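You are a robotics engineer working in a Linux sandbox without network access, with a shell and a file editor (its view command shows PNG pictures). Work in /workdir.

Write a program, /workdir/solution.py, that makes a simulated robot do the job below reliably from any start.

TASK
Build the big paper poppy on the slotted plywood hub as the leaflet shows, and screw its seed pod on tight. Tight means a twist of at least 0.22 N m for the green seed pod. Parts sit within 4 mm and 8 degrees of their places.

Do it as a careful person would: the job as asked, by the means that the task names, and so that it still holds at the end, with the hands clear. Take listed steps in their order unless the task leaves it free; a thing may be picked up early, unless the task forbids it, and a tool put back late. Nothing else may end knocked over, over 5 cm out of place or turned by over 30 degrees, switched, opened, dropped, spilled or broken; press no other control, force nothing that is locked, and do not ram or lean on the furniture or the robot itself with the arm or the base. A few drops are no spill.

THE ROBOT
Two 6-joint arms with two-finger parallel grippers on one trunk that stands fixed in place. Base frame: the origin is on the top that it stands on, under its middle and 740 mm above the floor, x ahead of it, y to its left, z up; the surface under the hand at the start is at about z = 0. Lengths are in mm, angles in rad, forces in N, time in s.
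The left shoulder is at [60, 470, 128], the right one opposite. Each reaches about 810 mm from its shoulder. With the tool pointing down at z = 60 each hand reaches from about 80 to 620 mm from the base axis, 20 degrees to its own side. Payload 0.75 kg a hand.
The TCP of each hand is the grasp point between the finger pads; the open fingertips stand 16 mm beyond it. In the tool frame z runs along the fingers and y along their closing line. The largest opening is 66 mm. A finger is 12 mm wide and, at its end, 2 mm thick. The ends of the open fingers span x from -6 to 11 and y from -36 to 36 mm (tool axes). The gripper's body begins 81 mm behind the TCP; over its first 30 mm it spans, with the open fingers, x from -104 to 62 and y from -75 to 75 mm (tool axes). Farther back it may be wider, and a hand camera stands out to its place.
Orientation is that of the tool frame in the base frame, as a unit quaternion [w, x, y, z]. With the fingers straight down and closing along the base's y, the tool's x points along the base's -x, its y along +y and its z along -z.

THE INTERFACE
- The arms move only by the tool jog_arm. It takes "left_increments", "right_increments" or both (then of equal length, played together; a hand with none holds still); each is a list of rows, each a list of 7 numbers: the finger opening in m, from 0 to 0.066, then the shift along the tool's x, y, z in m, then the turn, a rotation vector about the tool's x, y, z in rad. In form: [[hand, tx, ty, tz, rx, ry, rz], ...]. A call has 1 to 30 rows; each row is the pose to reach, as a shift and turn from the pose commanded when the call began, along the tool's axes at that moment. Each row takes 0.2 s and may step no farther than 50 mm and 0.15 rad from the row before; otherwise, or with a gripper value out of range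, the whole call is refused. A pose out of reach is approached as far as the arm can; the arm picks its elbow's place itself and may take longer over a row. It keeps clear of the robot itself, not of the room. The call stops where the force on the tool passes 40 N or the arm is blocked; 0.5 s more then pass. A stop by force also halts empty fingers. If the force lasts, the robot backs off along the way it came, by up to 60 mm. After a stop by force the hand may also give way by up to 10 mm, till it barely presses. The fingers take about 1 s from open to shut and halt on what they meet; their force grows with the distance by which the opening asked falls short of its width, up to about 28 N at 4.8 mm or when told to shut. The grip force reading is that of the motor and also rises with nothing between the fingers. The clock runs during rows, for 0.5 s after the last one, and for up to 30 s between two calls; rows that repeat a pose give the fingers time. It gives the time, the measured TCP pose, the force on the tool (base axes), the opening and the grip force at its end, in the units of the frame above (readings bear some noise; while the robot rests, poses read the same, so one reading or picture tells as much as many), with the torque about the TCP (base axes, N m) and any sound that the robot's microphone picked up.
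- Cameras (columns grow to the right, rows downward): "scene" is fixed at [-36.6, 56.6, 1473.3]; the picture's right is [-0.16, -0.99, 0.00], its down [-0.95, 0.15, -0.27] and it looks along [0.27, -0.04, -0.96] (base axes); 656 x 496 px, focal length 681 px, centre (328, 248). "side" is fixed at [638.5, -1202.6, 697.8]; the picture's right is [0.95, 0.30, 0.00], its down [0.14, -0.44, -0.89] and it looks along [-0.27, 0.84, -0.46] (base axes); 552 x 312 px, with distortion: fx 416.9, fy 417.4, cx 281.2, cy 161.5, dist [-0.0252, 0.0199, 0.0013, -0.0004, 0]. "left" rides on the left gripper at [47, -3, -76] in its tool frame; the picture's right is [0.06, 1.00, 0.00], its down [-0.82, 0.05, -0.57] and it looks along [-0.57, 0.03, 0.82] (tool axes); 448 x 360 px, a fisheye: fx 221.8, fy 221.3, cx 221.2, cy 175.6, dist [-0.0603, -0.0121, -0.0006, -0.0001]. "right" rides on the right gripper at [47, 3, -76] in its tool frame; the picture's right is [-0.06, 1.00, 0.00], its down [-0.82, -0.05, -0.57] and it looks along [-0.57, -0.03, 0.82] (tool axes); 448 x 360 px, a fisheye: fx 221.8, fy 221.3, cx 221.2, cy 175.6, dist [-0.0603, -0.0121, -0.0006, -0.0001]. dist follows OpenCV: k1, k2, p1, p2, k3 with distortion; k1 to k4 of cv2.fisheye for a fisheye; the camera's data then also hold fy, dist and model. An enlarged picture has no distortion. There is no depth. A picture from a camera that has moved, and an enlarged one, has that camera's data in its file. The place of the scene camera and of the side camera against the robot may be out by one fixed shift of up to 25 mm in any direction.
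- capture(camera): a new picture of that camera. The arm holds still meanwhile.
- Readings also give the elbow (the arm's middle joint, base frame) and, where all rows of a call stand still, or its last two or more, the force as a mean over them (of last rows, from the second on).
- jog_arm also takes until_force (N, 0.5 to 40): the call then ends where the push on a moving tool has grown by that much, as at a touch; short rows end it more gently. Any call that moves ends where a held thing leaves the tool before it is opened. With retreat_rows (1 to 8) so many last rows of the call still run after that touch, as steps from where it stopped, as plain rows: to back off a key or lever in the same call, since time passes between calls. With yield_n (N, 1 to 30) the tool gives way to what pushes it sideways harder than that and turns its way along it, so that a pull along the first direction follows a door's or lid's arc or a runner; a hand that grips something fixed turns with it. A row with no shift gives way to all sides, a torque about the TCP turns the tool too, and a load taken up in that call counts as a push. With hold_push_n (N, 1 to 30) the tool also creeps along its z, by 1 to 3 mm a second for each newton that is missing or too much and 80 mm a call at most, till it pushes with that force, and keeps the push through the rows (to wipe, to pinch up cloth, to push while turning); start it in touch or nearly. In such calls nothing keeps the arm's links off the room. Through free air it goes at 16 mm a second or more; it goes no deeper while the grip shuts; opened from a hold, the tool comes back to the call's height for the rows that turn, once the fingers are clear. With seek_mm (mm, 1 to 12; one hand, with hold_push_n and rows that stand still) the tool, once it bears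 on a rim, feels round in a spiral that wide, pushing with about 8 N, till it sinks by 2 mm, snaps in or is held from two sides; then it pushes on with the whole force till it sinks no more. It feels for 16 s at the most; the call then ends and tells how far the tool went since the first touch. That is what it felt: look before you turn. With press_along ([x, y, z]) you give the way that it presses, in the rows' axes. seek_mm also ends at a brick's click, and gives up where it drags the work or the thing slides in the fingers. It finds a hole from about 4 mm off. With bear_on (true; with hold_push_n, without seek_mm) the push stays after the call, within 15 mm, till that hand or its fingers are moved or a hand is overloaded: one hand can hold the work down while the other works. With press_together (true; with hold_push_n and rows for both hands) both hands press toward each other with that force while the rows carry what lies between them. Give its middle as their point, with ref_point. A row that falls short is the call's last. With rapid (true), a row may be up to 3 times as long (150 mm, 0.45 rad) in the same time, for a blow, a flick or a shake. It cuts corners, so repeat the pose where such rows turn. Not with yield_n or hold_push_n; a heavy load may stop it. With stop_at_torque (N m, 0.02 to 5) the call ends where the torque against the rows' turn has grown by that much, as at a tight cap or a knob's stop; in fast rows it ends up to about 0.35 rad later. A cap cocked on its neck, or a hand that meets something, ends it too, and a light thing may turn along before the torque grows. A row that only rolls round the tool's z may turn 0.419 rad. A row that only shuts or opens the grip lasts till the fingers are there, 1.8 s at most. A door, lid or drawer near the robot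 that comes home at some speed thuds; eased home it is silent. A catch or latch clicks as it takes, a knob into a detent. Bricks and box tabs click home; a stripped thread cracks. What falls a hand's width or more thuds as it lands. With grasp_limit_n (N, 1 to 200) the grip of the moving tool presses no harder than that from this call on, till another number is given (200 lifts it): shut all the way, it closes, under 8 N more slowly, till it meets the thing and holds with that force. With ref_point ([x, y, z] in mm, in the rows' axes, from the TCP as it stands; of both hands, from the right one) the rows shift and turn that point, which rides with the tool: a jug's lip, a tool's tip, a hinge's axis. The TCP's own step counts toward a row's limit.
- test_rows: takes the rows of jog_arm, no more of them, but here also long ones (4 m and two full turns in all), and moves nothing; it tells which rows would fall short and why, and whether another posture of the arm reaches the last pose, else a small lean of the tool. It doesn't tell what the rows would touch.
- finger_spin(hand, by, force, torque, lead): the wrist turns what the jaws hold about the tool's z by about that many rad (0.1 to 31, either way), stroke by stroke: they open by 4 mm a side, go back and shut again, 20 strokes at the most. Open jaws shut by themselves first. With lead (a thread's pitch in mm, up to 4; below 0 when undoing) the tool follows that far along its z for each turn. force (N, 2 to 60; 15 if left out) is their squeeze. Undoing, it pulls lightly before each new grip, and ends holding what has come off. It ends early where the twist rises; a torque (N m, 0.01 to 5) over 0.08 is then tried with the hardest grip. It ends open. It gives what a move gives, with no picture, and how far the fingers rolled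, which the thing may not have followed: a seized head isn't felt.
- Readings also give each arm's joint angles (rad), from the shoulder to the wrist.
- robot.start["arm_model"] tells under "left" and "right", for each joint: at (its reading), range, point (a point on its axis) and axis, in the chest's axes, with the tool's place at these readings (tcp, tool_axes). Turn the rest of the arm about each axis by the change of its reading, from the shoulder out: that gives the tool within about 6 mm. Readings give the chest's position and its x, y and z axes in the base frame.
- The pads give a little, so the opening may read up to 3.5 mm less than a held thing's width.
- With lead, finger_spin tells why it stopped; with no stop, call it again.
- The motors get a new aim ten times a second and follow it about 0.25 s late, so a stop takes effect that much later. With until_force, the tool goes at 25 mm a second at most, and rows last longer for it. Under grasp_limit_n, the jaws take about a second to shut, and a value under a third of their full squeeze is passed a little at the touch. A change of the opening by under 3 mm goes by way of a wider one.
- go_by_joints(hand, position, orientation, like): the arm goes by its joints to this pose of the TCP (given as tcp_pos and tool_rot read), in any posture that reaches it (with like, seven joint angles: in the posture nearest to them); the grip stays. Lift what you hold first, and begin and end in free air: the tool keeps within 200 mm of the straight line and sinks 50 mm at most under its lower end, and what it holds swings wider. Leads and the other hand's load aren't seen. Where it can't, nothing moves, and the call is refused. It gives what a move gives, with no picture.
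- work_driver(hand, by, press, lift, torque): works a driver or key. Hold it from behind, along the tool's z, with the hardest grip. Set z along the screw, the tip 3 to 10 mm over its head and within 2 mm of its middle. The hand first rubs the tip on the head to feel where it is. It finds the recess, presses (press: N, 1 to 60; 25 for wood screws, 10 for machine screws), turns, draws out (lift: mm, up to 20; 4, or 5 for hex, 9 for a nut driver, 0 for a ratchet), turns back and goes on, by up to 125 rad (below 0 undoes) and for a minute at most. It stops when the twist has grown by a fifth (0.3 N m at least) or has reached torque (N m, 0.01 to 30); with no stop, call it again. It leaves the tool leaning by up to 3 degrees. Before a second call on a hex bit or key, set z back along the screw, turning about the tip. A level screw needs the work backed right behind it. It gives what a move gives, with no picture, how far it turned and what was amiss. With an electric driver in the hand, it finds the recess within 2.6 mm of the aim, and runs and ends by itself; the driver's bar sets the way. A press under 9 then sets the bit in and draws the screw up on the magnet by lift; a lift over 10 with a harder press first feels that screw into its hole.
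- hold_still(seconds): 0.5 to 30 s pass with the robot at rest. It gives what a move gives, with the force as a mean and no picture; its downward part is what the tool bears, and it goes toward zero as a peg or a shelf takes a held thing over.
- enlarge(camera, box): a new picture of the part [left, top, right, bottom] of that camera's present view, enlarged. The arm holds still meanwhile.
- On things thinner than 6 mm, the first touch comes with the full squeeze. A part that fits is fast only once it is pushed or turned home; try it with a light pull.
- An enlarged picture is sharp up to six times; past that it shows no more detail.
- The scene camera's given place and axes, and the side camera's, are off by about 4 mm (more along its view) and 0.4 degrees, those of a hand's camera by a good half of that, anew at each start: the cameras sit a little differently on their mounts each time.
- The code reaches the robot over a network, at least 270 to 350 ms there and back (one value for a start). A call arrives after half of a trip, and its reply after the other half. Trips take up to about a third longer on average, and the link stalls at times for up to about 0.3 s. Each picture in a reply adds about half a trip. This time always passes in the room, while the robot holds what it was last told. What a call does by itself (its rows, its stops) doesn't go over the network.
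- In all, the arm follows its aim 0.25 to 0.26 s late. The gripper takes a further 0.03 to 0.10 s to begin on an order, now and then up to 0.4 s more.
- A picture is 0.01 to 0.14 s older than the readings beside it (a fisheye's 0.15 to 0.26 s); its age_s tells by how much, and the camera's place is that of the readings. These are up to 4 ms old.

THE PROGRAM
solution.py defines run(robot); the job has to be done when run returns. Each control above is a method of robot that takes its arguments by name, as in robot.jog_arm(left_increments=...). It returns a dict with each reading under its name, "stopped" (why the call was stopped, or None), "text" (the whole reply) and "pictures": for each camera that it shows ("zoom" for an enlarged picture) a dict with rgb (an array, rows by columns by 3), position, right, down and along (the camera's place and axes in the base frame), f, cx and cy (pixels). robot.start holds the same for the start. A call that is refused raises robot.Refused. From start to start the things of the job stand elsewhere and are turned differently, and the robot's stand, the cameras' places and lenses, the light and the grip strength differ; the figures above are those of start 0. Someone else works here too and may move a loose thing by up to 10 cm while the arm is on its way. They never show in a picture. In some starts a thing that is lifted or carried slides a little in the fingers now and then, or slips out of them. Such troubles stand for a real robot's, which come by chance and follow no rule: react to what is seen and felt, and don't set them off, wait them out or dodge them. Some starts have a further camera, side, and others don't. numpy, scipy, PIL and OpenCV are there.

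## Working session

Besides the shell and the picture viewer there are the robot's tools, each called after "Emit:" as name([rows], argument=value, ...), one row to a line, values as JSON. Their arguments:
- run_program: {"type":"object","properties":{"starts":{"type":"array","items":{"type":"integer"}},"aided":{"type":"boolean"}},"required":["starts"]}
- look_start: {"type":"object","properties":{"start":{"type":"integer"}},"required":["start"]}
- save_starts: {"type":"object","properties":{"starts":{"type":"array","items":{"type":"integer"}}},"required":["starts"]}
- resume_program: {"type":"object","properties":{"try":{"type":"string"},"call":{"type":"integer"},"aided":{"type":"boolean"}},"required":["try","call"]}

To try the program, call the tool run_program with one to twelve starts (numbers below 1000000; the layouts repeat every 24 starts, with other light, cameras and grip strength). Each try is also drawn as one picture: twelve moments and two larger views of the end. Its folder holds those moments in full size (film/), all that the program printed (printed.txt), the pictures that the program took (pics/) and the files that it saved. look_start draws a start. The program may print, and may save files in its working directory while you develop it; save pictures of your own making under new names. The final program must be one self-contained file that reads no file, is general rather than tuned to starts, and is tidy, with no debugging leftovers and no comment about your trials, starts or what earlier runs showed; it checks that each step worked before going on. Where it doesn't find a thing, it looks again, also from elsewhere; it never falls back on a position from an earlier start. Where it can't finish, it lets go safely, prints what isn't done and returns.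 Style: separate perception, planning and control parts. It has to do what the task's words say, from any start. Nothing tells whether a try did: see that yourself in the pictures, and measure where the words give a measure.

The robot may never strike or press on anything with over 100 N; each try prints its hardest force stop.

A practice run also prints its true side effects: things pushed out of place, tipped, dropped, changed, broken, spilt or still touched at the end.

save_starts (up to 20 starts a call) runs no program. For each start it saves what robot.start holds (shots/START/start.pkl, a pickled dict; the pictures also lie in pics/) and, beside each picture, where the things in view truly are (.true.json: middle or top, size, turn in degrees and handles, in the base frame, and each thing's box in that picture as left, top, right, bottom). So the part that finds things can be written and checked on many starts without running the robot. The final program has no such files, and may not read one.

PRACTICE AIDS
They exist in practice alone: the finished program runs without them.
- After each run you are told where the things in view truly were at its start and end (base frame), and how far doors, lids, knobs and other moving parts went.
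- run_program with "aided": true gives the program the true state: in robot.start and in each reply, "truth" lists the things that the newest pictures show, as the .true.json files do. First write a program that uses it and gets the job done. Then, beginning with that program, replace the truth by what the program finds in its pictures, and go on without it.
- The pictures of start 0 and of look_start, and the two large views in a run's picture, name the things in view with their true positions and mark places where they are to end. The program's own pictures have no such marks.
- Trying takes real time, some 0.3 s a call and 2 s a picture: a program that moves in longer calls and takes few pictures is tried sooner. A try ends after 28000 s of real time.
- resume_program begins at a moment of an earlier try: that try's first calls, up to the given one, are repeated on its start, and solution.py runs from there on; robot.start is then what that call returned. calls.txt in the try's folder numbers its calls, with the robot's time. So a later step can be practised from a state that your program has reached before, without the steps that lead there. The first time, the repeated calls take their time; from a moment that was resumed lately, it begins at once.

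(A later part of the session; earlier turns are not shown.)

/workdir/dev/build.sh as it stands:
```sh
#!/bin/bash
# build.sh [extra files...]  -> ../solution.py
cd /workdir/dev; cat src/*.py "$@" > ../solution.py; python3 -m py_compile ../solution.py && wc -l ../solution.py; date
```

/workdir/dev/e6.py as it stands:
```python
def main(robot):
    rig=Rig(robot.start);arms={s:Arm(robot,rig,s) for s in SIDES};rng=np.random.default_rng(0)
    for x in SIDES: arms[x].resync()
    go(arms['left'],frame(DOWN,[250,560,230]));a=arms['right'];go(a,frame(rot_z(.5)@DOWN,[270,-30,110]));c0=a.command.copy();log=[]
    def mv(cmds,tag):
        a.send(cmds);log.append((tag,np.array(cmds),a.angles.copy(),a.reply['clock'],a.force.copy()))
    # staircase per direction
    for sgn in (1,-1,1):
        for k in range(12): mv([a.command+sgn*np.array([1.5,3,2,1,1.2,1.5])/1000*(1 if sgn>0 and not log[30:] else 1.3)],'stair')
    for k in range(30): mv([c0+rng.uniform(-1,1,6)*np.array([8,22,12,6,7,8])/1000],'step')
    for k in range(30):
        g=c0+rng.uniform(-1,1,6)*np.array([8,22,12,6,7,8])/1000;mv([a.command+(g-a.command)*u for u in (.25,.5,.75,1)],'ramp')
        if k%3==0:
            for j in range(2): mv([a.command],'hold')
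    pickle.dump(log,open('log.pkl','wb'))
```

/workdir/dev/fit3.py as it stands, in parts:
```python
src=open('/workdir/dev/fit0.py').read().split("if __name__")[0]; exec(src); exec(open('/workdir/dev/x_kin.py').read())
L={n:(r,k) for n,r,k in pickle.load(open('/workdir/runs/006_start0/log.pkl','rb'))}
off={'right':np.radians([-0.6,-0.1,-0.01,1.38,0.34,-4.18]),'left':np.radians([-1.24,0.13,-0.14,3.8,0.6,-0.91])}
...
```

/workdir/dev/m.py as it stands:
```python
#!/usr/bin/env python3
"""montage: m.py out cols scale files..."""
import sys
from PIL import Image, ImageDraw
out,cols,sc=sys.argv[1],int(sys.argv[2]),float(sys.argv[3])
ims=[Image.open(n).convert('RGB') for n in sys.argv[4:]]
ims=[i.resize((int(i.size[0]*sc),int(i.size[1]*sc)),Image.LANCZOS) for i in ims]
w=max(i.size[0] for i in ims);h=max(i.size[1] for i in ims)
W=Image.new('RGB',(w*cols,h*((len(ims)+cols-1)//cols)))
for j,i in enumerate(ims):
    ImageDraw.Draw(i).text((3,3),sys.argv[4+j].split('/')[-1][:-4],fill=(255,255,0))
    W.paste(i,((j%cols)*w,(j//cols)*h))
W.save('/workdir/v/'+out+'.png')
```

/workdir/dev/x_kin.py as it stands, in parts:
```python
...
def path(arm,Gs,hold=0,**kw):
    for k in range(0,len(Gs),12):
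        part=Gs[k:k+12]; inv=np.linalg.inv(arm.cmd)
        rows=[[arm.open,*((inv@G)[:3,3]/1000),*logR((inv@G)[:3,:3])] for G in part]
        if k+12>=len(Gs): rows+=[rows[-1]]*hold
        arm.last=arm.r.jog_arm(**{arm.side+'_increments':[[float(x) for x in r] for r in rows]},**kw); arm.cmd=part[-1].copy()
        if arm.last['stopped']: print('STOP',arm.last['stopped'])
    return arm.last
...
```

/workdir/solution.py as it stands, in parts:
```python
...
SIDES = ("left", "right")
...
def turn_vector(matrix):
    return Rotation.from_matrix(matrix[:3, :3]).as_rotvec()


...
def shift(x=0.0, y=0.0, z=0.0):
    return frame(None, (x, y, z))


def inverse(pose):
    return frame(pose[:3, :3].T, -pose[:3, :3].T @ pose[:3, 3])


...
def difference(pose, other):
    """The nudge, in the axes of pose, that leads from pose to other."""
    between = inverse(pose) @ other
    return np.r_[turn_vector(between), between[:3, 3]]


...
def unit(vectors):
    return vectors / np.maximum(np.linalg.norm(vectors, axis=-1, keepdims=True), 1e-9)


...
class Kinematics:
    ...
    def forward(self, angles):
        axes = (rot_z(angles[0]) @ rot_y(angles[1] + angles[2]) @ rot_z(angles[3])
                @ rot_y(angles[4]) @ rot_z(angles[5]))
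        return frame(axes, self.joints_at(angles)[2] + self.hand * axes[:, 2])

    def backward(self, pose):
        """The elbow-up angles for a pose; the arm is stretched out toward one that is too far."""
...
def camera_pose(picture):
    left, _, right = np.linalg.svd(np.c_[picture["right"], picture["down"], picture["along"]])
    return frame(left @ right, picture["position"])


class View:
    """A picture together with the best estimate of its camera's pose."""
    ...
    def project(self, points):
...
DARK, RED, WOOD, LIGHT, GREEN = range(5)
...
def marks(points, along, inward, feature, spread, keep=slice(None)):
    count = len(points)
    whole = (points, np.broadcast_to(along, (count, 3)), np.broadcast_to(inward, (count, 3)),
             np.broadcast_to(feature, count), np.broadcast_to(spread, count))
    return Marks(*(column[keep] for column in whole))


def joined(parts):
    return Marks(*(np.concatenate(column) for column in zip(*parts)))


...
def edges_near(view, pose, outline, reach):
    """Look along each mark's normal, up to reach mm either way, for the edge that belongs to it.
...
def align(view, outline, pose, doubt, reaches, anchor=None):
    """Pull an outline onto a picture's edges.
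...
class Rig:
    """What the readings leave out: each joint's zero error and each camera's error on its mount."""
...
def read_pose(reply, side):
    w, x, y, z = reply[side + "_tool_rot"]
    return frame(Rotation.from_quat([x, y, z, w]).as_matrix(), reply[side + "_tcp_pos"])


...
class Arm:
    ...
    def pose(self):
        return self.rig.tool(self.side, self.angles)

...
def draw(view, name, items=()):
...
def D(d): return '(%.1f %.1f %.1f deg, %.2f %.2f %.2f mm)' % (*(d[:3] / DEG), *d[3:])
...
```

View /workdir/v/a.png

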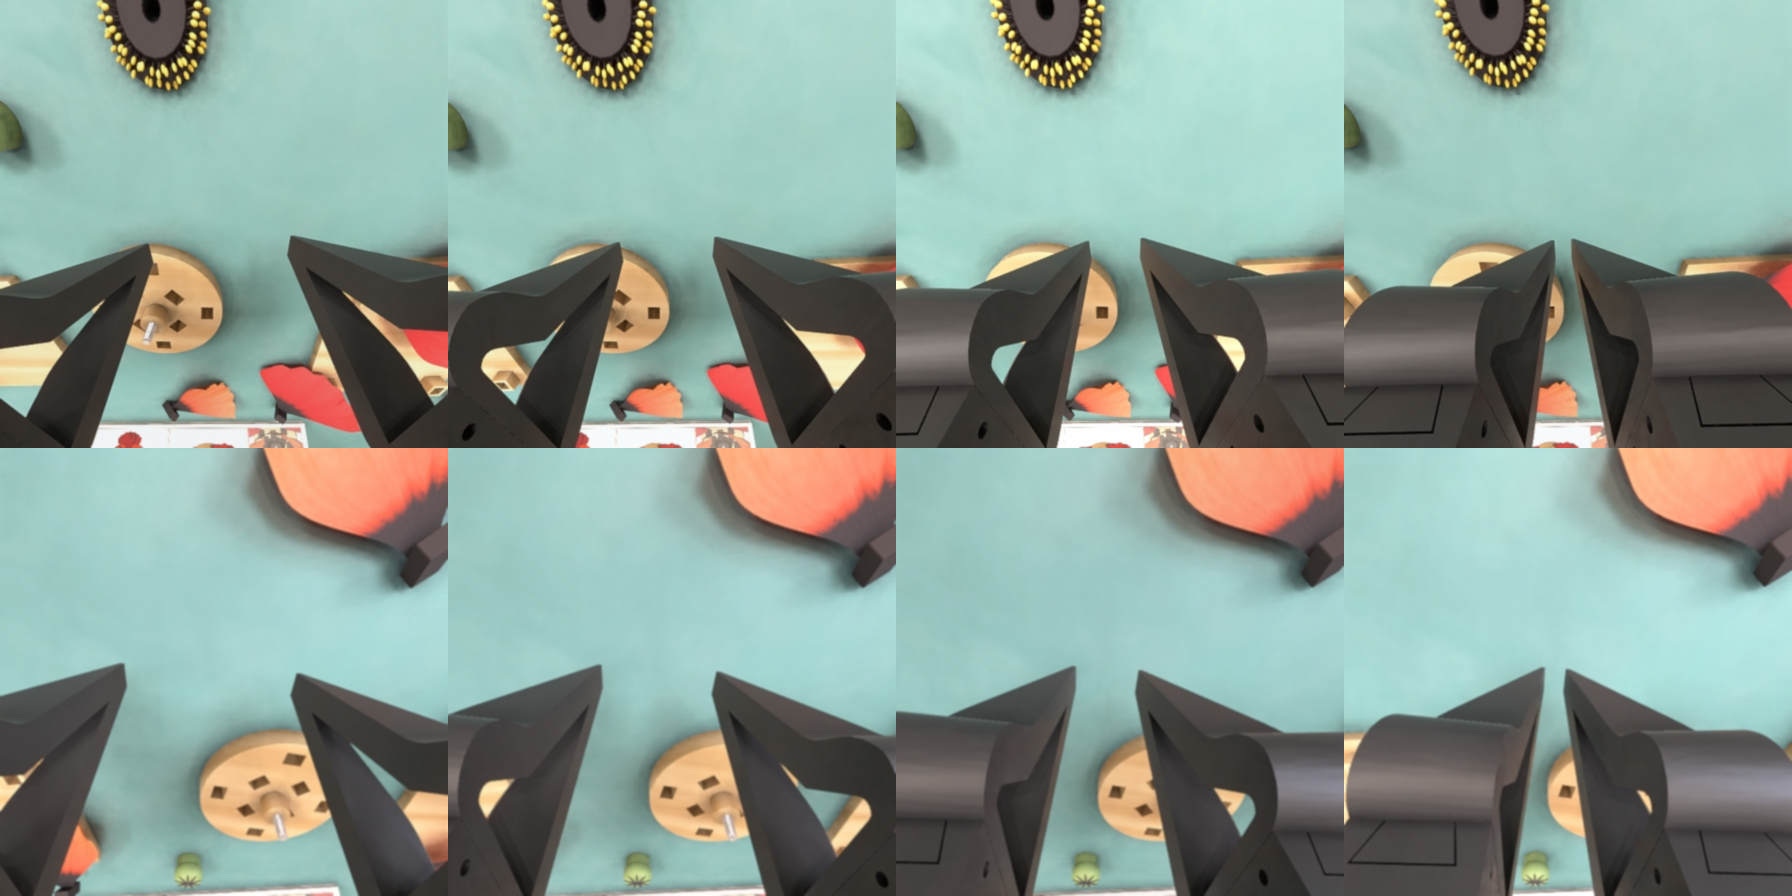

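```bash
cd /workdir; cat > dev/fit4.py <<'EOF'
import pickle,sys,numpy as np,cv2
sys.path.insert(0,'/workdir')
from solution import *
from PIL import Image
V=[]
for i,r in enumerate(('runs/012_start1','runs/012_start2')):
    for gap,rgb,f,c,T in pickle.load(open(r+'/fz.pkl','rb')):
        v=View(dict(rgb=rgb,f=f[0],cx=c[0]+.5,cy=c[1]+.5),T);V.append((i,gap,v,T.copy()))
def lines(p):
    A=np.array([p[0],p[1],16]);B=np.array([p[2],p[3],16]);O=np.array([p[4],p[5],-4]);I=np.array([p[6],p[7],-4]);return A,B,O,I
def outline_for(p,gap):
    A,B,O,I=lines(p);parts=[]
    for s in (1,-1):
        fl=np.array([1,s,1]);off=np.array([0,gap/2,0])
        for a,b,n,inw in ((A,O,12,(-1,0,-.3)),(A,B,4,(0,1,-.3)),(B,I,12,(0,1,0))):
            u=np.linspace(.12,.88 if n<5 else 1,n)[:,None];parts.append(marks((a+off+u*(b-a))*fl,unit(b-a)*fl,np.array(inw)*fl,DARK,.15))
    m=joined(parts);return lambda eye:m
p=np.array([7,0,-2,0,13,9,-9,2.]);sh=np.zeros((2,3));p0=p.copy()
for reach in (3,3,2,2,1,1,.5,.5):
    data=[]
    for i,gap,v,T in V:
        v.pose=shift(*sh[i])@T;o=outline_for(p,gap);m=o(0);off,sp,found,rates,scale=edges_near(v,np.eye(4),o,reach)
        px=v.project(m.points);al=unit(v.project(m.points+.1*m.along)-px);n=al[:,::-1]*(1,-1);n*=np.where((n*(v.project(m.points+.1*m.inward)-px)).sum(1)>0,-1,1)[:,None]
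        data.append((px+off[:,None]*n,n,found))
    def res(x):
        out=[(x[:8]-p0)/3,x[8:]/.7,[(x[0]+x[2]-5)/.2]]
        for (i,gap,v,T),(t,n,fo) in zip(V,data):
            v.pose=shift(*x[8+3*i:11+3*i])@T;out.append(((v.project(outline_for(x[:8],gap)(0).points)-t)*n).sum(1)*fo/.4)
        return np.concatenate(out)
    r=least_squares(res,np.r_[p,sh.ravel()],loss='cauchy');p=r.x[:8];sh=r.x[8:].reshape(2,3);print(p,sh.ravel(),np.median(np.abs(r.fun))*.4)
import os;os.chdir('/workdir/v')
for k in (0,2,4,6):
    i,gap,v,T=V[k];v.pose=shift(*sh[i])@T;draw(v,f'f{k}',[(outline_for(p,gap),np.eye(4),(255,0,255))])
EOF
python3 dev/fit4.py; python3 dev/m.py a 2 0.8 v/f0.jpg v/f2.jpg v/f4.jpg v/f6.jpg
python3 - <<'EOF'
import pickle,numpy as np
import matplotlib; matplotlib.use('Agg'); import matplotlib.pyplot as plt
fig,ax=plt.subplots(6,2,figsize=(18,12))
for c,r in enumerate(('runs/013_start4','runs/013_start5')):
    L=pickle.load(open(r+'/log.pkl','rb'));C=np.array([l[1][-1] for l in L]);Q=np.array([l[2] for l in L])
    for j in range(6):
        ax[j,c].plot((C[:,j]-C[36:,j].mean())*1000,'.-',lw=.5);ax[j,c].plot((Q[:,j]-Q[36:,j].mean())*1000,'.-',lw=.5);ax[j,c].grid()
plt.tight_layout();plt.savefig('v/b.png',dpi=90)
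EOF
```

```text
[ 7.7  -0.02 -2.67 -0.06 11.09 11.5  -9.48  1.8 ] [-0.28  0.09 -1.06 -1.45  0.6  -0.02] 0.23189859605751129
[ 7.68  0.03 -2.65 -0.06 11.42  9.53 -9.43  1.79] [-0.27  0.1  -1.14 -1.46  0.6  -0.2 ] 0.19623810033259614
[ 7.66  0.05 -2.64 -0.06 11.27 10.06 -9.47  1.82] [-0.26  0.09 -1.18 -1.44  0.6  -0.24] 0.19433182435198237
[ 7.67  0.04 -2.65 -0.05 11.29 10.01 -9.46  1.81] [-0.26  0.09 -1.18 -1.44  0.6  -0.24] 0.19888743350780164
[ 7.66  0.06 -2.64 -0.06 11.31  9.99 -9.45  1.81] [-0.26  0.08 -1.18 -1.44  0.6  -0.22] 0.19828466871367262
[ 7.66  0.06 -2.64 -0.05 11.28 10.03 -9.45  1.81] [-0.25  0.09 -1.21 -1.43  0.59 -0.26] 0.1989551068172713
[ 7.67  0.06 -2.64 -0.06 11.29 10.02 -9.46  1.81] [-0.26  0.09 -1.16 -1.45  0.6  -0.21] 0.20086486758957794
[ 7.67  0.05 -2.65 -0.05 11.29 10.03 -9.44  1.81] [-0.25  0.08 -1.18 -1.44  0.6  -0.21] 0.20161125958680415Traceback (most recent call last):
  File "<stdin>", line 2, in <module>
ModuleNotFoundError: No module named 'matplotlib'
```

View /workdir/v/a.png

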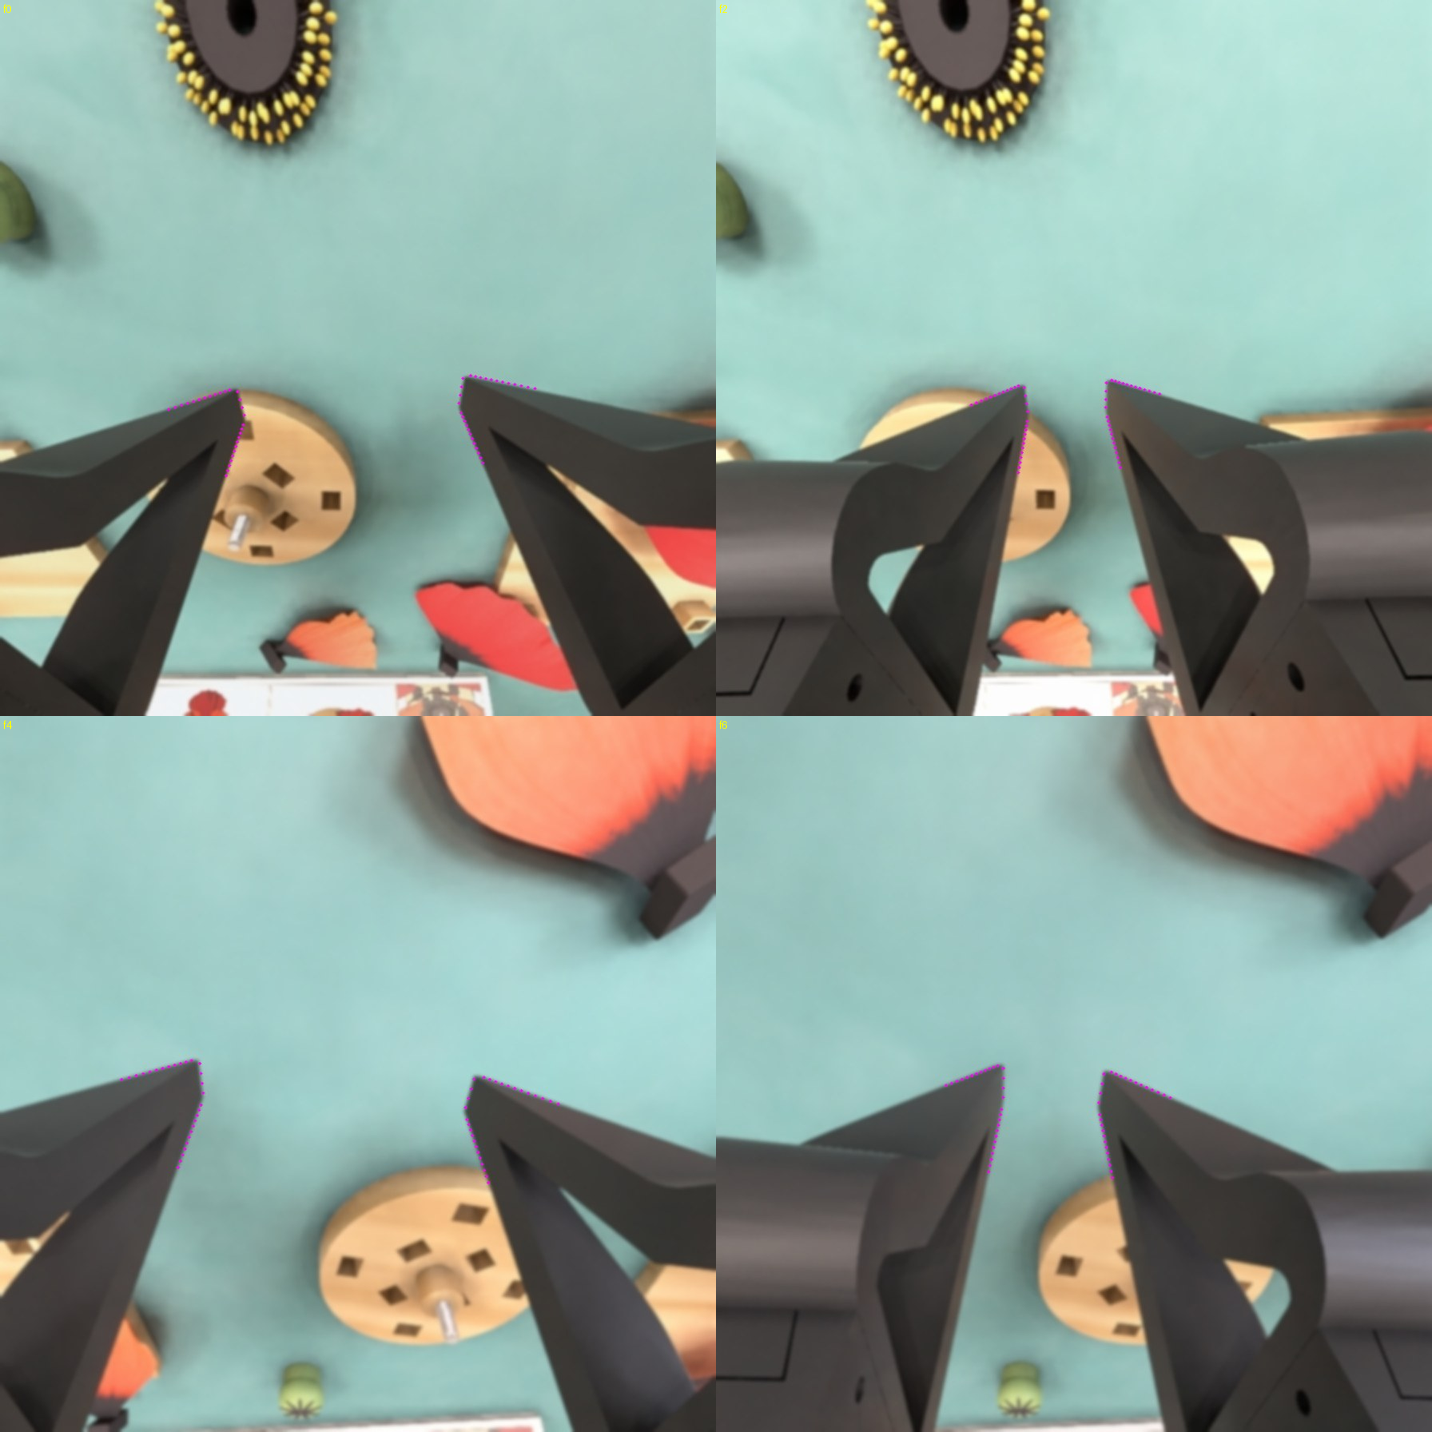

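```bash
cd /workdir; cat > dev/fit5.py <<'EOF'
import pickle,sys,numpy as np,cv2
sys.path.insert(0,'/workdir')
from solution import *
def fingertip_outline(gap):
    A,B,O,I=np.array([(7.67,0,16),(-2.65,0,16),(11.3,10,-4),(-9.45,1.8,-4)]);parts=[]
    for s in (1,-1):
        fl=np.array([1,s,1]);off=np.array([0,gap/2,0])
        for a,b,n,inw in ((A,O,12,(-1,0,-.3)),(A,B,4,(0,1,-.3)),(B,I,12,(0,1,0))):
            u=np.linspace(.12,.88 if n<5 else 1,n)[:,None];parts.append(marks((a+off+u*(b-a))*fl,unit(b-a)*fl,np.array(inw)*fl,DARK,.15))
    m=joined(parts);return lambda eye:m
R=[]
for n in range(24):
    st=pickle.load(open(f'shots/{n}/start.pkl','rb'));rig=Rig(st)
    for s in SIDES:
        v=View(st['pictures'][s],rig.mounts[s]);f=align(v,fingertip_outline(st[s+'_opening']),np.eye(4),[.004,.004,.004,4,3,5],(8,6,4,3,2,1,.5,.5))
        d=difference(rig.mounts[s],inverse(f.pose)@rig.mounts[s]);R.append(np.r_[f.pose[:3,3],d[3:]]);print(n,s[0],D(d),round(f.share,2),end=' | ' if s=='left' else '\n')
R=np.array(R);print(R.mean(0),R.std(0));print(R[::2].mean(0),R[1::2].mean(0))
EOF
python3 dev/fit5.py
python3 - <<'EOF'
import pickle,numpy as np
np.set_printoptions(precision=1,suppress=True,linewidth=200)
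L=pickle.load(open('runs/013_start4/log.pkl','rb'));C=np.array([l[1][-1] for l in L]);Q=np.array([l[2] for l in L])
for i,l in enumerate(L):
    if i<24 or 36<i<50 or 66<i<92: print(l[0].ljust(5),'dq',(Q[i]-Q[i-1])*1000 if i else '','lag',(Q[i]-C[i])*1000)
EOF
```

```text
0 l (0.0 0.1 -0.1 deg, -0.42 1.76 -2.34 mm) 0.95 | 0 r (-0.0 -0.1 0.2 deg, 1.99 1.28 -0.19 mm) 1.0
1 l (0.1 0.1 -0.1 deg, 1.38 2.19 3.30 mm) 1.0 | 1 r (0.0 -0.0 -0.1 deg, -0.71 1.19 1.81 mm) 0.98
2 l (-0.0 0.0 0.1 deg, -3.51 0.74 -8.55 mm) 1.0 | 2 r (0.0 -0.1 0.4 deg, 0.01 1.94 -2.99 mm) 0.95
3 l (0.1 0.1 -0.0 deg, -0.67 4.46 -1.17 mm) 1.0 | 3 r (0.1 -0.0 -0.0 deg, 1.51 0.69 -0.63 mm) 0.98
4 l (0.0 0.0 -0.2 deg, 0.33 1.21 -1.44 mm) 0.93 | 4 r (-0.0 0.0 -0.2 deg, 1.05 -0.17 -0.23 mm) 0.95
5 l (-0.0 0.1 -0.4 deg, 1.94 3.08 -0.96 mm) 1.0 | 5 r (0.1 0.0 -0.0 deg, -0.58 0.73 -0.69 mm) 1.0
6 l (0.0 -0.0 0.4 deg, -1.70 0.43 -1.78 mm) 1.0 | 6 r (0.0 -0.0 0.2 deg, 0.68 2.28 0.06 mm) 0.98
7 l (-0.0 0.1 -0.3 deg, 0.78 2.82 -3.28 mm) 1.0 | 7 r (0.0 -0.0 0.3 deg, 1.86 0.48 -4.20 mm) 1.0
8 l (0.0 0.1 -0.1 deg, -1.78 2.71 1.93 mm) 0.95 | 8 r (0.0 -0.0 -0.0 deg, 0.80 -0.04 -3.61 mm) 1.0
9 l (0.0 0.0 0.1 deg, 0.77 1.71 2.70 mm) 0.93 | 9 r (-0.0 -0.0 -0.1 deg, 0.79 0.79 0.73 mm) 0.91
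10 l (0.1 0.1 -0.1 deg, -0.74 1.01 -0.99 mm) 0.98 | 10 r (0.1 -0.1 0.1 deg, 0.56 4.51 4.81 mm) 1.0
11 l (0.1 0.0 0.1 deg, 2.40 1.50 -0.82 mm) 1.0 | 11 r (0.1 -0.0 -0.1 deg, -1.27 0.58 0.21 mm) 0.98
12 l (-0.0 0.1 -0.3 deg, 0.80 0.79 4.53 mm) 0.98 | 12 r (-0.1 0.0 0.2 deg, 1.55 0.70 2.74 mm) 1.0
13 l (0.0 0.1 -0.1 deg, -1.96 4.20 1.80 mm) 0.91 | 13 r (0.1 -0.0 0.1 deg, 0.05 -2.24 -1.83 mm) 0.96
14 l (0.1 0.0 0.1 deg, -1.19 -0.28 -3.01 mm) 1.0 | 14 r (0.0 -0.0 -0.0 deg, 0.20 -0.94 2.24 mm) 0.98
15 l (0.0 -0.0 0.3 deg, 0.31 2.62 -2.53 mm) 0.98 | 15 r (0.1 -0.1 0.2 deg, -0.54 1.54 -1.83 mm) 0.98
16 l (0.2 -0.0 -0.2 deg, -0.87 6.56 -1.07 mm) 0.91 | 16 r (0.0 -0.1 -0.2 deg, -2.09 -2.72 3.45 mm) 1.0
17 l (0.1 0.1 -0.2 deg, -0.13 1.88 -3.08 mm) 0.98 | 17 r (0.1 -0.1 -0.1 deg, 0.31 1.07 -2.38 mm) 1.0
18 l (-0.0 0.1 -0.1 deg, -0.19 1.22 -0.10 mm) 1.0 | 18 r (0.1 -0.1 0.0 deg, -0.76 1.01 3.23 mm) 1.0
19 l (0.1 0.0 0.0 deg, -0.57 0.65 -1.51 mm) 0.93 | 19 r (0.0 0.0 0.2 deg, 1.48 -1.20 5.61 mm) 0.98
20 l (0.1 0.1 -0.1 deg, -1.19 2.11 5.54 mm) 1.0 | 20 r (0.0 -0.1 0.2 deg, 1.69 2.93 5.26 mm) 1.0
21 l (0.1 0.1 0.1 deg, -0.84 3.00 -1.29 mm) 1.0 | 21 r (0.1 -0.0 0.2 deg, 2.36 0.80 0.71 mm) 1.0
22 l (0.1 0.1 0.1 deg, 0.07 0.21 1.34 mm) 1.0 | 22 r (0.1 -0.1 0.2 deg, -1.66 3.83 1.08 mm) 1.0
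23 l (0.1 0.1 0.0 deg, 1.47 3.40 -2.97 mm) 0.98 | 23 r (0.1 -0.0 0.1 deg, -0.09 0.49 1.24 mm) 1.0
[ 1.13 -0.1   0.82  0.08  1.45 -0.02] [2.12 1.3  2.54 1.29 1.69 2.86]
[ 1.28  0.07  1.7  -0.23  2.08 -0.66] [ 0.98 -0.28 -0.07  0.38  0.81  0.61]
stair dq  lag [3.  9.5 2.9 0.3 1.2 7.2]
stair dq [-0.4  5.1  2.1  0.5 -1.6 -2.9] lag [ 1.1 11.6  3.  -0.2 -1.5  2.8]
stair dq [-0.3  2.3  3.7  0.5 -0.4 -0.4] lag [-0.6 10.9  4.7 -0.6 -3.2  0.9]
stair dq [ 1.2 -0.3  2.1 -1.   2.6  1.4] lag [-0.9  7.6  4.8 -2.6 -1.7  0.8]
stair dq [-1.   0.8  4.9  3.1 -3.2 -3.6] lag [-3.5  5.4  7.7 -0.6 -6.1 -4.3]
stair dq [0.2 7.  2.5 0.4 8.9 2. ] lag [-4.8  9.4  8.1 -1.2  1.7 -3.8]
stair dq [-0.3  0.   0.6  1.3 -2.1 -0.5] lag [-6.5  6.5  6.7 -0.9 -1.7 -5.8]
stair dq [ 2.8  1.5  4.8  0.5 -3.5  2.7] lag [-5.2  5.   9.5 -1.4 -6.4 -4.7]
stair dq [-0.6  4.  -0.8  1.8  0.9 -1. ] lag [-7.4  6.   6.7 -0.6 -6.7 -7.2]
stair dq [ 3.2  6.1 -0.4  0.1  7.2  2.7] lag [-5.6  9.   4.3 -1.6 -0.8 -6. ]
stair dq [ 1.8  1.   4.9  0.7 -0.2  1.7] lag [-5.3  7.   7.2 -1.8 -2.2 -5.8]
stair dq [ 1.3  0.4  1.8  1.7 -1.   0.9] lag [-5.5  4.4  7.  -1.2 -4.4 -6.4]
stair dq [ 0.9  3.6 -1.2  1.   6.   0.7] lag [-2.6 11.9  8.4  1.1  3.2 -3.7]
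stair dq [ 0.8 -1.   1.5 -1.8 -4.5  1.2] lag [ 0.1 14.8 12.5  0.6  0.2 -0.6]
stair dq [-0.5  0.6 -1.8  1.2 -0.3 -0.7] lag [ 1.6 19.3 13.3  3.1  1.4  0.6]
stair dq [-0.8 -1.2  1.2 -6.2 -2.2 -1.3] lag [ 2.8 22.  17.1 -1.7  0.7  1.2]
stair dq [ 0.3 -0.  -5.1  1.   0.7  0.1] lag [ 5.1 25.9 14.7  0.6  3.   3.3]
stair dq [-0.1 -0.7 -2.4 -1.2 -8.1  0.2] lag [ 7.  29.  14.8  0.7 -3.5  5.4]
stair dq [-3.3  0.4 -9.2 -0.2  8.9 -3.2] lag [ 5.6 33.3  8.2  1.8  6.9  4.2]
stair dq [ 0.1 -1.5  0.1 -2.1 -5.6  1.1] lag [ 7.7 35.7 10.9  1.   2.9  7.2]
stair dq [-3.1 -4.9  0.5 -1.  -4.  -2.8] lag [ 6.6 34.7 14.   1.2  0.5  6.3]
stair dq [-2.1 -1.4 -5.8 -2.2  0.3 -1.7] lag [ 6.4 37.2 10.8  0.3  2.3  6.6]
stair dq [-1.8 -4.6 -2.4 -2.1  0.1  0.6] lag [ 6.6 36.5 11.  -0.6  3.9  9.2]
stair dq [-2.4 -2.1 -7.6 -0.9  1.2 -2.2] lag [ 6.2 38.3  6.1 -0.2  6.7  8.9]
step  dq [ -0.9   1.2   0.7   4.   -3.7 -10. ] lag [ 4.1 15.9  9.8 -4.  -5.8  7.2]
step  dq [  0.7 -14.1   5.4  -5.2  -0.8  -0.2] lag [ 0.7 32.5 10.7 -0.1 -7.2 -1.6]
step  dq [-6.9 -1.1 -9.1 -0.6  4.6  1.4] lag [ 2.7 14.2 18.4 -0.1  0.1 -1.8]
step  dq [-0.7  0.3 12.   9.6 -1.8 -0.8] lag [-3.  16.2  7.1 -0.7 -1.9 -2.6]
step  dq [ 0.2 -0.5 -3.2 -2.6 -8.9  0.7] lag [-4.  15.5 24.7 -0.2 -8.6  3.5]
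step  dq [ 0.2 11.8  4.6 -1.1  3.7 -4. ] lag [-0.6  5.2 10.1  3.  -5.6 -0.6]
step  dq [ 0.3 -2.2 -4.7  2.2 -1.8  2.3] lag [-2.  27.3 18.4 -1.2 -2.6 -3.1]
step  dq [-3.9  5.3 -2.4 -4.6 11.7 -2.9] lag [ 2.3 10.8  6.5  2.   0.   3. ]
step  dq [ 0.  -2.1 -2.9  6.3 -5.5  0.7] lag [-1.7 38.7 11.7  1.6  3.6  3.8]
step  dq [-0.3 -3.7 -2.8 -1.1 -4.7 -3.9] lag [ -3.   32.9  17.5   3.2  -2.  -10. ]
step  dq [ 0.6  9.5 -2.8 -8.8  6.8  6.3] lag [ 0.8  9.7  8.1  0.   0.1 -7.9]
step  dq [ 0.1 -0.2  1.6  0.1 -1.5  4.4] lag [-3.   9.   6.5 -3.7 -1.2 -4.5]
step  dq [ 7.1  3.1 -0.6  0.7  3.2  0.6] lag [-4.  33.8 -0.2 -3.9  3.2 -0.5]
hold  dq [ 0.4 -1.5  0.7 -0.3 -2.1 -1.5] lag [-1.6 35.8  8.5  1.5  1.9  6.9]
hold  dq [ 0.  -0.2 -0.6 -0.   0.9  0. ] lag [-1.6 35.6  7.9  1.5  2.8  6.9]
ramp  dq [ 0.   5.1  0.9 -1.6 -7.3 -2.1] lag [ 5.9 11.5 -1.2  1.1  2.8 -0.9]
ramp  dq [-0.1 -6.4 11.  -1.  -0.2  4.5] lag [ 3.7 41.2 -0.4  0.2  5.2 -0.4]
ramp  dq [ 0.2 -3.1  2.8  1.3 -1.3 -2. ] lag [-3.3 16.  18.4  6.1 -5.4  6.9]
hold  dq [-0.1  0.4 -1.  -0.   0.6 -0.1] lag [-3.4 16.4 17.4  6.  -4.8  6.8]
hold  dq [ 0.1  0.2 -0.8  0.   0.5  0.1] lag [-3.3 16.7 16.6  6.1 -4.3  6.9]
ramp  dq [-0.6 -0.8  7.9 -4.  -2.5 -2.2] lag [ 2.5 15.3  9.1  3.5 -4.3 -4.2]
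ramp  dq [ -4.1  -1.  -11.    4.4  -2.6   1.3] lag [ 4.8 23.8 19.7  0.  -1.2  2.8]
ramp  dq [ 0.9  0.7  0.9  1.3 12.5 -1.3] lag [-5.4 20.8  0.2  0.8 -0.3  5.8]
hold  dq [-1.1  0.2  1.5  3.1  0.9 -1.8] lag [-6.5 21.   1.7  3.9  0.6  4. ]
hold  dq [ 0.8 -0.2  0.7 -2.8 -0.3  1.4] lag [-5.8 20.7  2.4  1.1  0.4  5.4]
ramp  dq [-0.2 -3.4  1.9 -1.9 -2.5 -6.1] lag [ 6.8 35.   5.3  0.7  3.7 -1.3]
ramp  dq [-0.3 -0.3 -0.7  0.8 -6.2  1.4] lag [-3.1 23.8  8.4  3.6 -2.6 -9.9]
ramp  dq [ 0.6  0.  -2.8 -1.5  1.5  7.2] lag [ 6.8 12.4 17.9 -2.  -0.9 -5.9]
hold  dq [-0.   0.7 -1.6 -0.   0.8 -0. ] lag [ 6.7 13.1 16.4 -2.  -0.  -5.9]
hold  dq [-0.3  0.6 -1.3 -0.   0.7 -0.3] lag [ 6.5 13.6 15.1 -2.   0.7 -6.2]
ramp  dq [-1.6  9.6  2.6  2.8  3.1 -2.2] lag [ 3.4  6.4  3.2  4.7 -0.7 -2.2]
ramp  dq [-0.2  2.3 -3.7 -2.1 -5.5  0.3] lag [-4.3 10.8 17.1 -1.6 -0.2  2.5]
ramp  dq [ 5.5 -1.   6.9 -2.5 -2.8 -0.3] lag [-4.2 15.7 13.9  0.8 -9.9  6. ]
hold  dq [ 0.1 -0.4  1.  -0.  -0.6 -1.8] lag [ -4.1  15.3  14.9   0.8 -10.5   4.1]
hold  dq [-0.   1.7 -2.4  0.3  3.5 -0.1] lag [-4.1 16.9 12.5  1.  -7.   4.1]
ramp  dq [-0.2 -3.   5.4 -2.9 -2.2  0.4] lag [ 0.3 13.6 10.4 -0.6 -8.   2.3]
ramp  dq [-0.9  1.9 -4.5 -1.1  6.9 -2.6] lag [ 4.9 31.9 12.1  0.8  4.3  3.3]
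ramp  dq [ 0.1 -0.7 -1.7  5.4 -3.7  7.3] lag [-1.1 12.1 20.  -0.9 -5.2 -5.1]
```

```bash
cd /workdir; python3 - <<'EOF'
import pickle,sys,numpy as np
sys.path.insert(0,'/workdir')
from solution import *
st=pickle.load(open('shots/0/start.pkl','rb'));rig=Rig(st)
L=pickle.load(open('runs/006_start0/log.pkl','rb'))
print(L[1][1].keys(),L[1][2].keys());print(L[1][1]['right_tool_rot'],L[1][1]['right_tcp_pos'],L[1][1]['right_joint angles'])
for nm,r,p in L[1:36]:
    s='left' if nm[0]=='l' else 'right'
    sg=np.array([-1,1,1,-1,1,-1]) if s=='left' else np.ones(6)
    J=np.delete(np.array(r[s+'_joint angles']),2)*sg;k=rig.arms[s];A=k.backward(read_pose(r,s))
    pic=p if 'rgb' in p else list(p.values())[0]
    print(nm.ljust(5),'pose-J',(A-J)*1000,'FK(J)-pose',k.forward(J)[:3,3]-read_pose(r,s)[:3,3], D(difference(k.forward(J)@rig.mounts[s],camera_pose(pic))))
EOF
```

```text
dict_keys(['stopped', 'text', '1.56 times; it has an f, cx and cy of its own', 'truth', 'pictures']) dict_keys(['rd', 'at'])Traceback (most recent call last):
  File "<stdin>", line 6, in <module>
KeyError: 'right_tool_rot'
```

```bash
cd /workdir; python3 - <<'EOF'
import pickle,sys,numpy as np
sys.path.insert(0,'/workdir')
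from solution import *
st=pickle.load(open('shots/0/start.pkl','rb'));rig=Rig(st)
L=pickle.load(open('runs/006_start0/log.pkl','rb'))
r=L[1][2]['rd'];print(r.keys());print(r['right_tool_rot'],r['right_tcp_pos'],r['right_joint angles'])
for nm,p,x in L[1:36]:
    r=x['rd'];s='left' if nm[0]=='l' else 'right'
    sg=np.array([-1,1,1,-1,1,-1]) if s=='left' else np.ones(6)
    J=np.delete(np.array(r[s+'_joint angles']),2)*sg;k=rig.arms[s];A=k.backward(read_pose(r,s))
    pic=list(p['pictures'].values())[0];C=k.backward(camera_pose(pic)@inverse(rig.mounts[s]))
    print(nm.ljust(5),'pose-J',(A-J)*1000,'cam-J',(C-J)*1000,'FK(J)-pose',k.forward(J)[:3,3]-read_pose(r,s)[:3,3])
EOF
```

```text
dict_keys(['stopped', 'text', 'clock', 'left_tcp_pos', 'left_tool_rot', 'left_ft_force', 'left_mean force', 'left_moment', 'left_opening', 'left_gripper_force', 'left_joint angles', 'left_elbow', 'right_tcp_pos', 'right_tool_rot', 'right_ft_force', 'right_mean force', 'right_moment', 'right_opening', 'right_gripper_force', 'right_joint angles', 'right_elbow', "right joints allow a turn about the tool's z of", 'chest position', 'chest axes', 'truth', 'pictures'])
[0.0, 0.057, 0.998, -0.006] [257.9, -11.6, 124.5] [1.164, 0.532, 0.0, 1.147, -0.002, 1.475, 1.278]
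sp0   pose-J [ 1.07 -1.11  1.03 -2.12 -1.04  1.6 ] cam-J [ 0.52 -1.8   0.55 -1.68 -1.09  1.66] FK(J)-pose [ 0.12 -0.02 -0.25]
sp1   pose-J [ 0.6  -0.53 -0.81 -0.42  0.55  2.93] cam-J [ 1.08 -1.65 -0.39 -1.21  0.85  3.57] FK(J)-pose [ 0.17 -0.19 -0.53]
sp2   pose-J [ 0.97  0.67 -0.46  0.69 -0.86  1.44] cam-J [ 2.49 -0.95  0.65  0.56 -1.01  4.52] FK(J)-pose [ 0.46 -0.49  0.17]
sp3   pose-J [-0.51 -0.6   0.55  0.35 -2.19  1.33] cam-J [ 1.39 -4.1   2.84  0.45 -0.46  4.92] FK(J)-pose [-0.31 -0.17 -0.21]
sp4   pose-J [ 0.84  0.77  0.25 -0.33  0.54  1.09] cam-J [ 1.33 -4.82  7.64  2.17 -0.59  3.2 ] FK(J)-pose [0.41 0.   0.47]
sp5   pose-J [-0.3  -1.01  1.09 -1.62 -0.65  1.65] cam-J [ 0.66 -6.77  9.1  -0.06  0.14  4.43] FK(J)-pose [-0.39  0.3  -0.18]
sp6   pose-J [-0.42  0.32  0.73 -0.27 -1.24  1.47] cam-J [-0.33 -1.48  3.24 -2.29 -1.9   3.08] FK(J)-pose [-0.28  0.01  0.39]
sp8   pose-J [ 1.05 -0.24  0.83 -0.3  -2.04  1.84] cam-J [ 0.84 -0.15  0.56 -0.79 -1.89  2.49] FK(J)-pose [ 0.31 -0.43  0.18]
spp0  pose-J [ 1.94 -0.7  -0.36 -1.93 -0.99  1.2 ] cam-J [ 1.82 -1.49  1.08 -2.78 -2.49  2.82] FK(J)-pose [ 0.45 -0.5  -0.45]
spp1  pose-J [-0.6  -1.09  0.41 -0.79 -0.68  2.33] cam-J [ 0.89 -2.22  1.42 -0.07 -1.36  4.82] FK(J)-pose [-0.42  0.06 -0.43]
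spp2  pose-J [ 0.16 -0.31  2.53 -1.92 -2.07  0.73] cam-J [-0.5  -2.11  4.39 -3.47 -0.16  2.18] FK(J)-pose [-0.24  0.26  0.54]
pod0  pose-J [ 0.22 -0.52  1.46 -2.33 -0.31  2.31] cam-J [-0.39 -0.1   1.51 -1.94 -0.63  3.46] FK(J)-pose [-0.21  0.47  0.19]
pod1  pose-J [ 1.27 -0.45 -0.35 -2.08  0.32  2.82] cam-J [ 5.06 -3.38  0.06 -1.46  3.02  6.2 ] FK(J)-pose [ 0.23 -0.32 -0.38]
hub0  pose-J [-0.04  0.39 -0.55  3.82 -1.46 -2.05] cam-J [ 2.51 -3.07  1.27 -1.84 -0.83  6.88] FK(J)-pose [-0.05 -0.51 -0.19]
hub1  pose-J [-0.53  0.19  0.45  1.77  0.4   1.66] cam-J [ 0.26 -5.2   7.46  2.01 -0.96  2.22] FK(J)-pose [0.1  0.01 0.08]
ring0 pose-J [ 0.35 -1.24  2.09 -1.15 -0.79 -0.26] cam-J [ 1.7  -3.34  3.66 -1.44 -0.8   3.86] FK(J)-pose [ 0.27  0.26 -0.02]
ring1 pose-J [ 0.45  0.35  1.4  -2.8  -4.06  4.22] cam-J [ 2.16 -2.11  2.87 -6.48 -1.41 10.42] FK(J)-pose [ 0.22 -0.31  0.17]
lp0   pose-J [-0.15 -2.01  1.21 -0.45 -1.44 -1.18] cam-J [-1.73 -0.76 -0.54 -0.35  1.27 -3.79] FK(J)-pose [ 0.07  0.15 -0.6 ]
lp1   pose-J [ 0.07 -1.84  1.86  0.48 -1.18 -0.28] cam-J [-2.33  1.53 -2.91 -0.2   2.37 -3.24] FK(J)-pose [ 0.09 -0.2  -0.38]
lp2   pose-J [ 0.08  0.72  0.29  0.63  1.17 -1.26] cam-J [-0.99  0.24  1.34  0.53  4.06 -2.23] FK(J)-pose [ 0.2  -0.28  0.41]
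lp3   pose-J [-0.21 -0.04 -0.03 -0.37 -2.62 -1.18] cam-J [-0.63 -1.09  2.19  1.16 -2.4  -2.78] FK(J)-pose [-0.41  0.35 -0.18]
lp4   pose-J [ 0.39 -0.67  0.23 -0.87 -0.73  0.81] cam-J [ 1.73 -0.06 -0.81 -0.37 -1.37  0.56] FK(J)-pose [-0.09 -0.   -0.27]
lp5   pose-J [-0.36 -0.73  0.89  0.19  0.29 -2.27] cam-J [ 1.52  0.91 -1.62 -2.23 -0.75 -0.97] FK(J)-pose [ 0.32  0.09 -0.06]
lp6   pose-J [ 0.02  0.04  0.59 -0.39  0.21  0.65] cam-J [ 0.09  5.06 -7.53 -1.99  2.14 -0.58] FK(J)-pose [0.17 0.04 0.16]
lp7   pose-J [ 0.53 -0.11 -0.19  2.3   0.92 -0.76] cam-J [-0.1   1.49 -2.38 -0.74  1.64 -1.76] FK(J)-pose [-0.04 -0.72 -0.1 ]
lpp0  pose-J [ 0.08 -2.28  2.6   0.1  -1.07  0.86] cam-J [-1.54  0.08 -1.09 -0.38  3.22 -3.42] FK(J)-pose [ 0.36 -0.19 -0.36]
lpp1  pose-J [-0.74 -2.42  3.85  1.41 -2.25 -1.2 ] cam-J [-1.99 -1.61  1.94  1.26  1.84 -2.51] FK(J)-pose [ 0.52 -0.11 -0.08]
lpp2  pose-J [ 0.63 -2.52  2.42 -0.22 -2.99 -0.94] cam-J [-0.12 -2.52  2.53  1.99 -0.83 -3.88] FK(J)-pose [-0.03 -0.23 -0.54]
lq0   pose-J [-0.03 -1.26  0.44 -0.66 -1.7  -1.49] cam-J [ 0.74  2.78 -5.48 -3.15 -0.86 -1.14] FK(J)-pose [-0.07  0.23 -0.46]
lq1   pose-J [ 0.27  0.7  -0.86  0.1   0.89 -0.81] cam-J [ 1.67  1.51 -1.85 -0.31 -1.65 -0.  ] FK(J)-pose [-0.11 -0.1   0.07]
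lq2   pose-J [-0.39 -1.3   1.51 -0.52 -1.63 -0.11] cam-J [ 0.28 -1.8   1.95  0.97 -1.22 -1.84] FK(J)-pose [ 0.24  0.17 -0.15]
lq3   pose-J [-0.13 -0.78  0.85  0.75 -1.54 -0.97] cam-J [-1.09 -0.11  0.64  1.53  0.31 -3.14] FK(J)-pose [-0.12  0.   -0.14]
lr0   pose-J [ 1.1  -1.46  0.98 -0.08  0.37 -0.87] cam-J [-0.08  1.15 -1.99 -1.38  1.39 -1.7 ] FK(J)-pose [-0.1  -0.53 -0.23]
lr1   pose-J [ 0.13 -0.55 -0.72  0.5  -0.42 -2.3 ] cam-J [-1.74  1.9  -3.37  0.01  1.24 -4.42] FK(J)-pose [-0.22  0.18 -0.4 ]
lr2   pose-J [-0.03 -0.66  0.78  1.81 -1.34 -1.08] cam-J [-0.28 -0.64  1.31  1.67 -0.3  -2.36] FK(J)-pose [-0.31 -0.09 -0.06]
```

```bash
cd /workdir; python3 - <<'EOF'
import pickle,sys,numpy as np
sys.path.insert(0,'/workdir')
from solution import *
st=pickle.load(open('shots/0/start.pkl','rb'));rig=Rig(st)
L=pickle.load(open('runs/006_start0/log.pkl','rb'))
for side in SIDES:
  M=[];M2=[];M3=[]
  for nm,p,x in L[1:36]:
    r=x['rd'];s='left' if nm[0]=='l' else 'right'
    if s!=side: continue
    sg=np.array([-1,1,1,-1,1,-1]) if s=='left' else np.ones(6)
    J=np.delete(np.array(r[s+'_joint angles']),2)*sg;k=rig.arms[s]
    pic=list(p['pictures'].values())[0];M.append(difference(k.forward(J)@rig.mounts[s],camera_pose(pic)));M2.append(difference(read_pose(r,s)@rig.mounts[s],camera_pose(pic)));M3.append(difference(k.forward(J),read_pose(r,s)))
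  for m in (M,M2,M3): m=np.array(m)*([1000]*3+[1]*3);print(side,m.mean(0),m.std(0))
print(rig.mounts)
for n in range(8):
    st=pickle.load(open(f'shots/{n}/start.pkl','rb'));rig=Rig(st);s='right';J=np.delete(np.array(st[s+'_joint angles']),2);k=rig.arms[s]
    M=inverse(k.forward(J))@camera_pose(st['pictures'][s]);print(n,M[:3,3],turn_vector(M)*1000,(k.backward(read_pose(st,s))-J)*1000)
EOF
cd dev; sed -i "s/log.append((tag,np.array(cmds),a.angles.copy(),a.reply\['clock'\],a.force.copy()))/log.append((tag,np.array(cmds),np.delete(a.reply['right_joint angles'],2),a.reply['clock'],a.force.copy(),a.angles.copy()))/" e6.py; ./build.sh dbg.py xlib.py e6.py
```

```text
left [-0.8   2.15 -0.49  0.32 -0.34 -0.4 ] [0.83 1.12 1.19 0.38 0.22 0.32]
left [-0.17  2.13  0.49  0.33 -0.48 -0.33] [1.01 0.67 0.65 0.37 0.27 0.21]
left [ 0.5  -0.66 -0.81 -0.12 -0.01 -0.17] [1.18 1.11 0.92 0.21 0.27 0.24]
right [-1.68 -0.47  2.86  0.76  0.21 -0.34] [0.91 1.05 0.94 0.7  0.35 0.59]
right [-0.67 -0.37  1.63  0.6   0.3  -0.34] [1.   0.73 0.73 0.63 0.31 0.46]
right [-0.57 -1.05  1.06 -0.02  0.16  0.  ] [0.81 1.14 1.23 0.27 0.29 0.33]
{'left': array([[  0.06,  -0.82,  -0.57,  46.62],
       [  1.  ,   0.05,   0.03,  -3.28],
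       [  0.  ,  -0.57,   0.82, -74.43],
       [  0.  ,   0.  ,   0.  ,   1.  ]]), 'right': array([[ -0.06,  -0.82,  -0.57,  47.5 ],
       [  1.  ,  -0.05,  -0.04,   1.93],
       [  0.  ,  -0.57,   0.82, -75.47],
       [  0.  ,   0.  ,   0.  ,   1.  ]])}
0 [ 47.72   1.84 -75.78] [-470.3  -500.43 1576.48] [ 0.57 -2.39  1.68 -1.61 -2.27  3.57]
1 [ 46.79   2.86 -76.29] [-472.29 -497.99 1576.08] [ 1.56 -1.25 -1.07 -0.35 -1.19  2.89]
2 [ 47.84   2.43 -75.71] [-467.6  -498.18 1574.89] [-0.25 -0.77  0.9  -1.18 -0.94  0.61]
3 [ 46.05   2.18 -75.71] [-468.97 -499.17 1574.28] [ 0.05  0.5  -0.96 -0.09  0.05 -0.78]
4 [ 46.51   3.62 -75.75] [-469.16 -498.76 1575.61] [-0.45  0.35 -1.24  0.31  0.74  0.56]
5 [ 47.51   3.2  -75.98] [-473.49 -498.02 1575.84] [ 0.52 -1.36  1.06 -0.97 -1.86 -0.28]
6 [ 47.31   2.35 -75.44] [-470.74 -499.35 1576.87] [-0.66  0.48 -0.46 -1.71 -1.17  0.38]
7 [ 46.99   3.56 -76.07] [-467.52 -498.29 1575.9 ] [ 0.4  -0.29 -0.67  0.22  1.36  3.43]
830 ../solution.py
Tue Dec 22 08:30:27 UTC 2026
```

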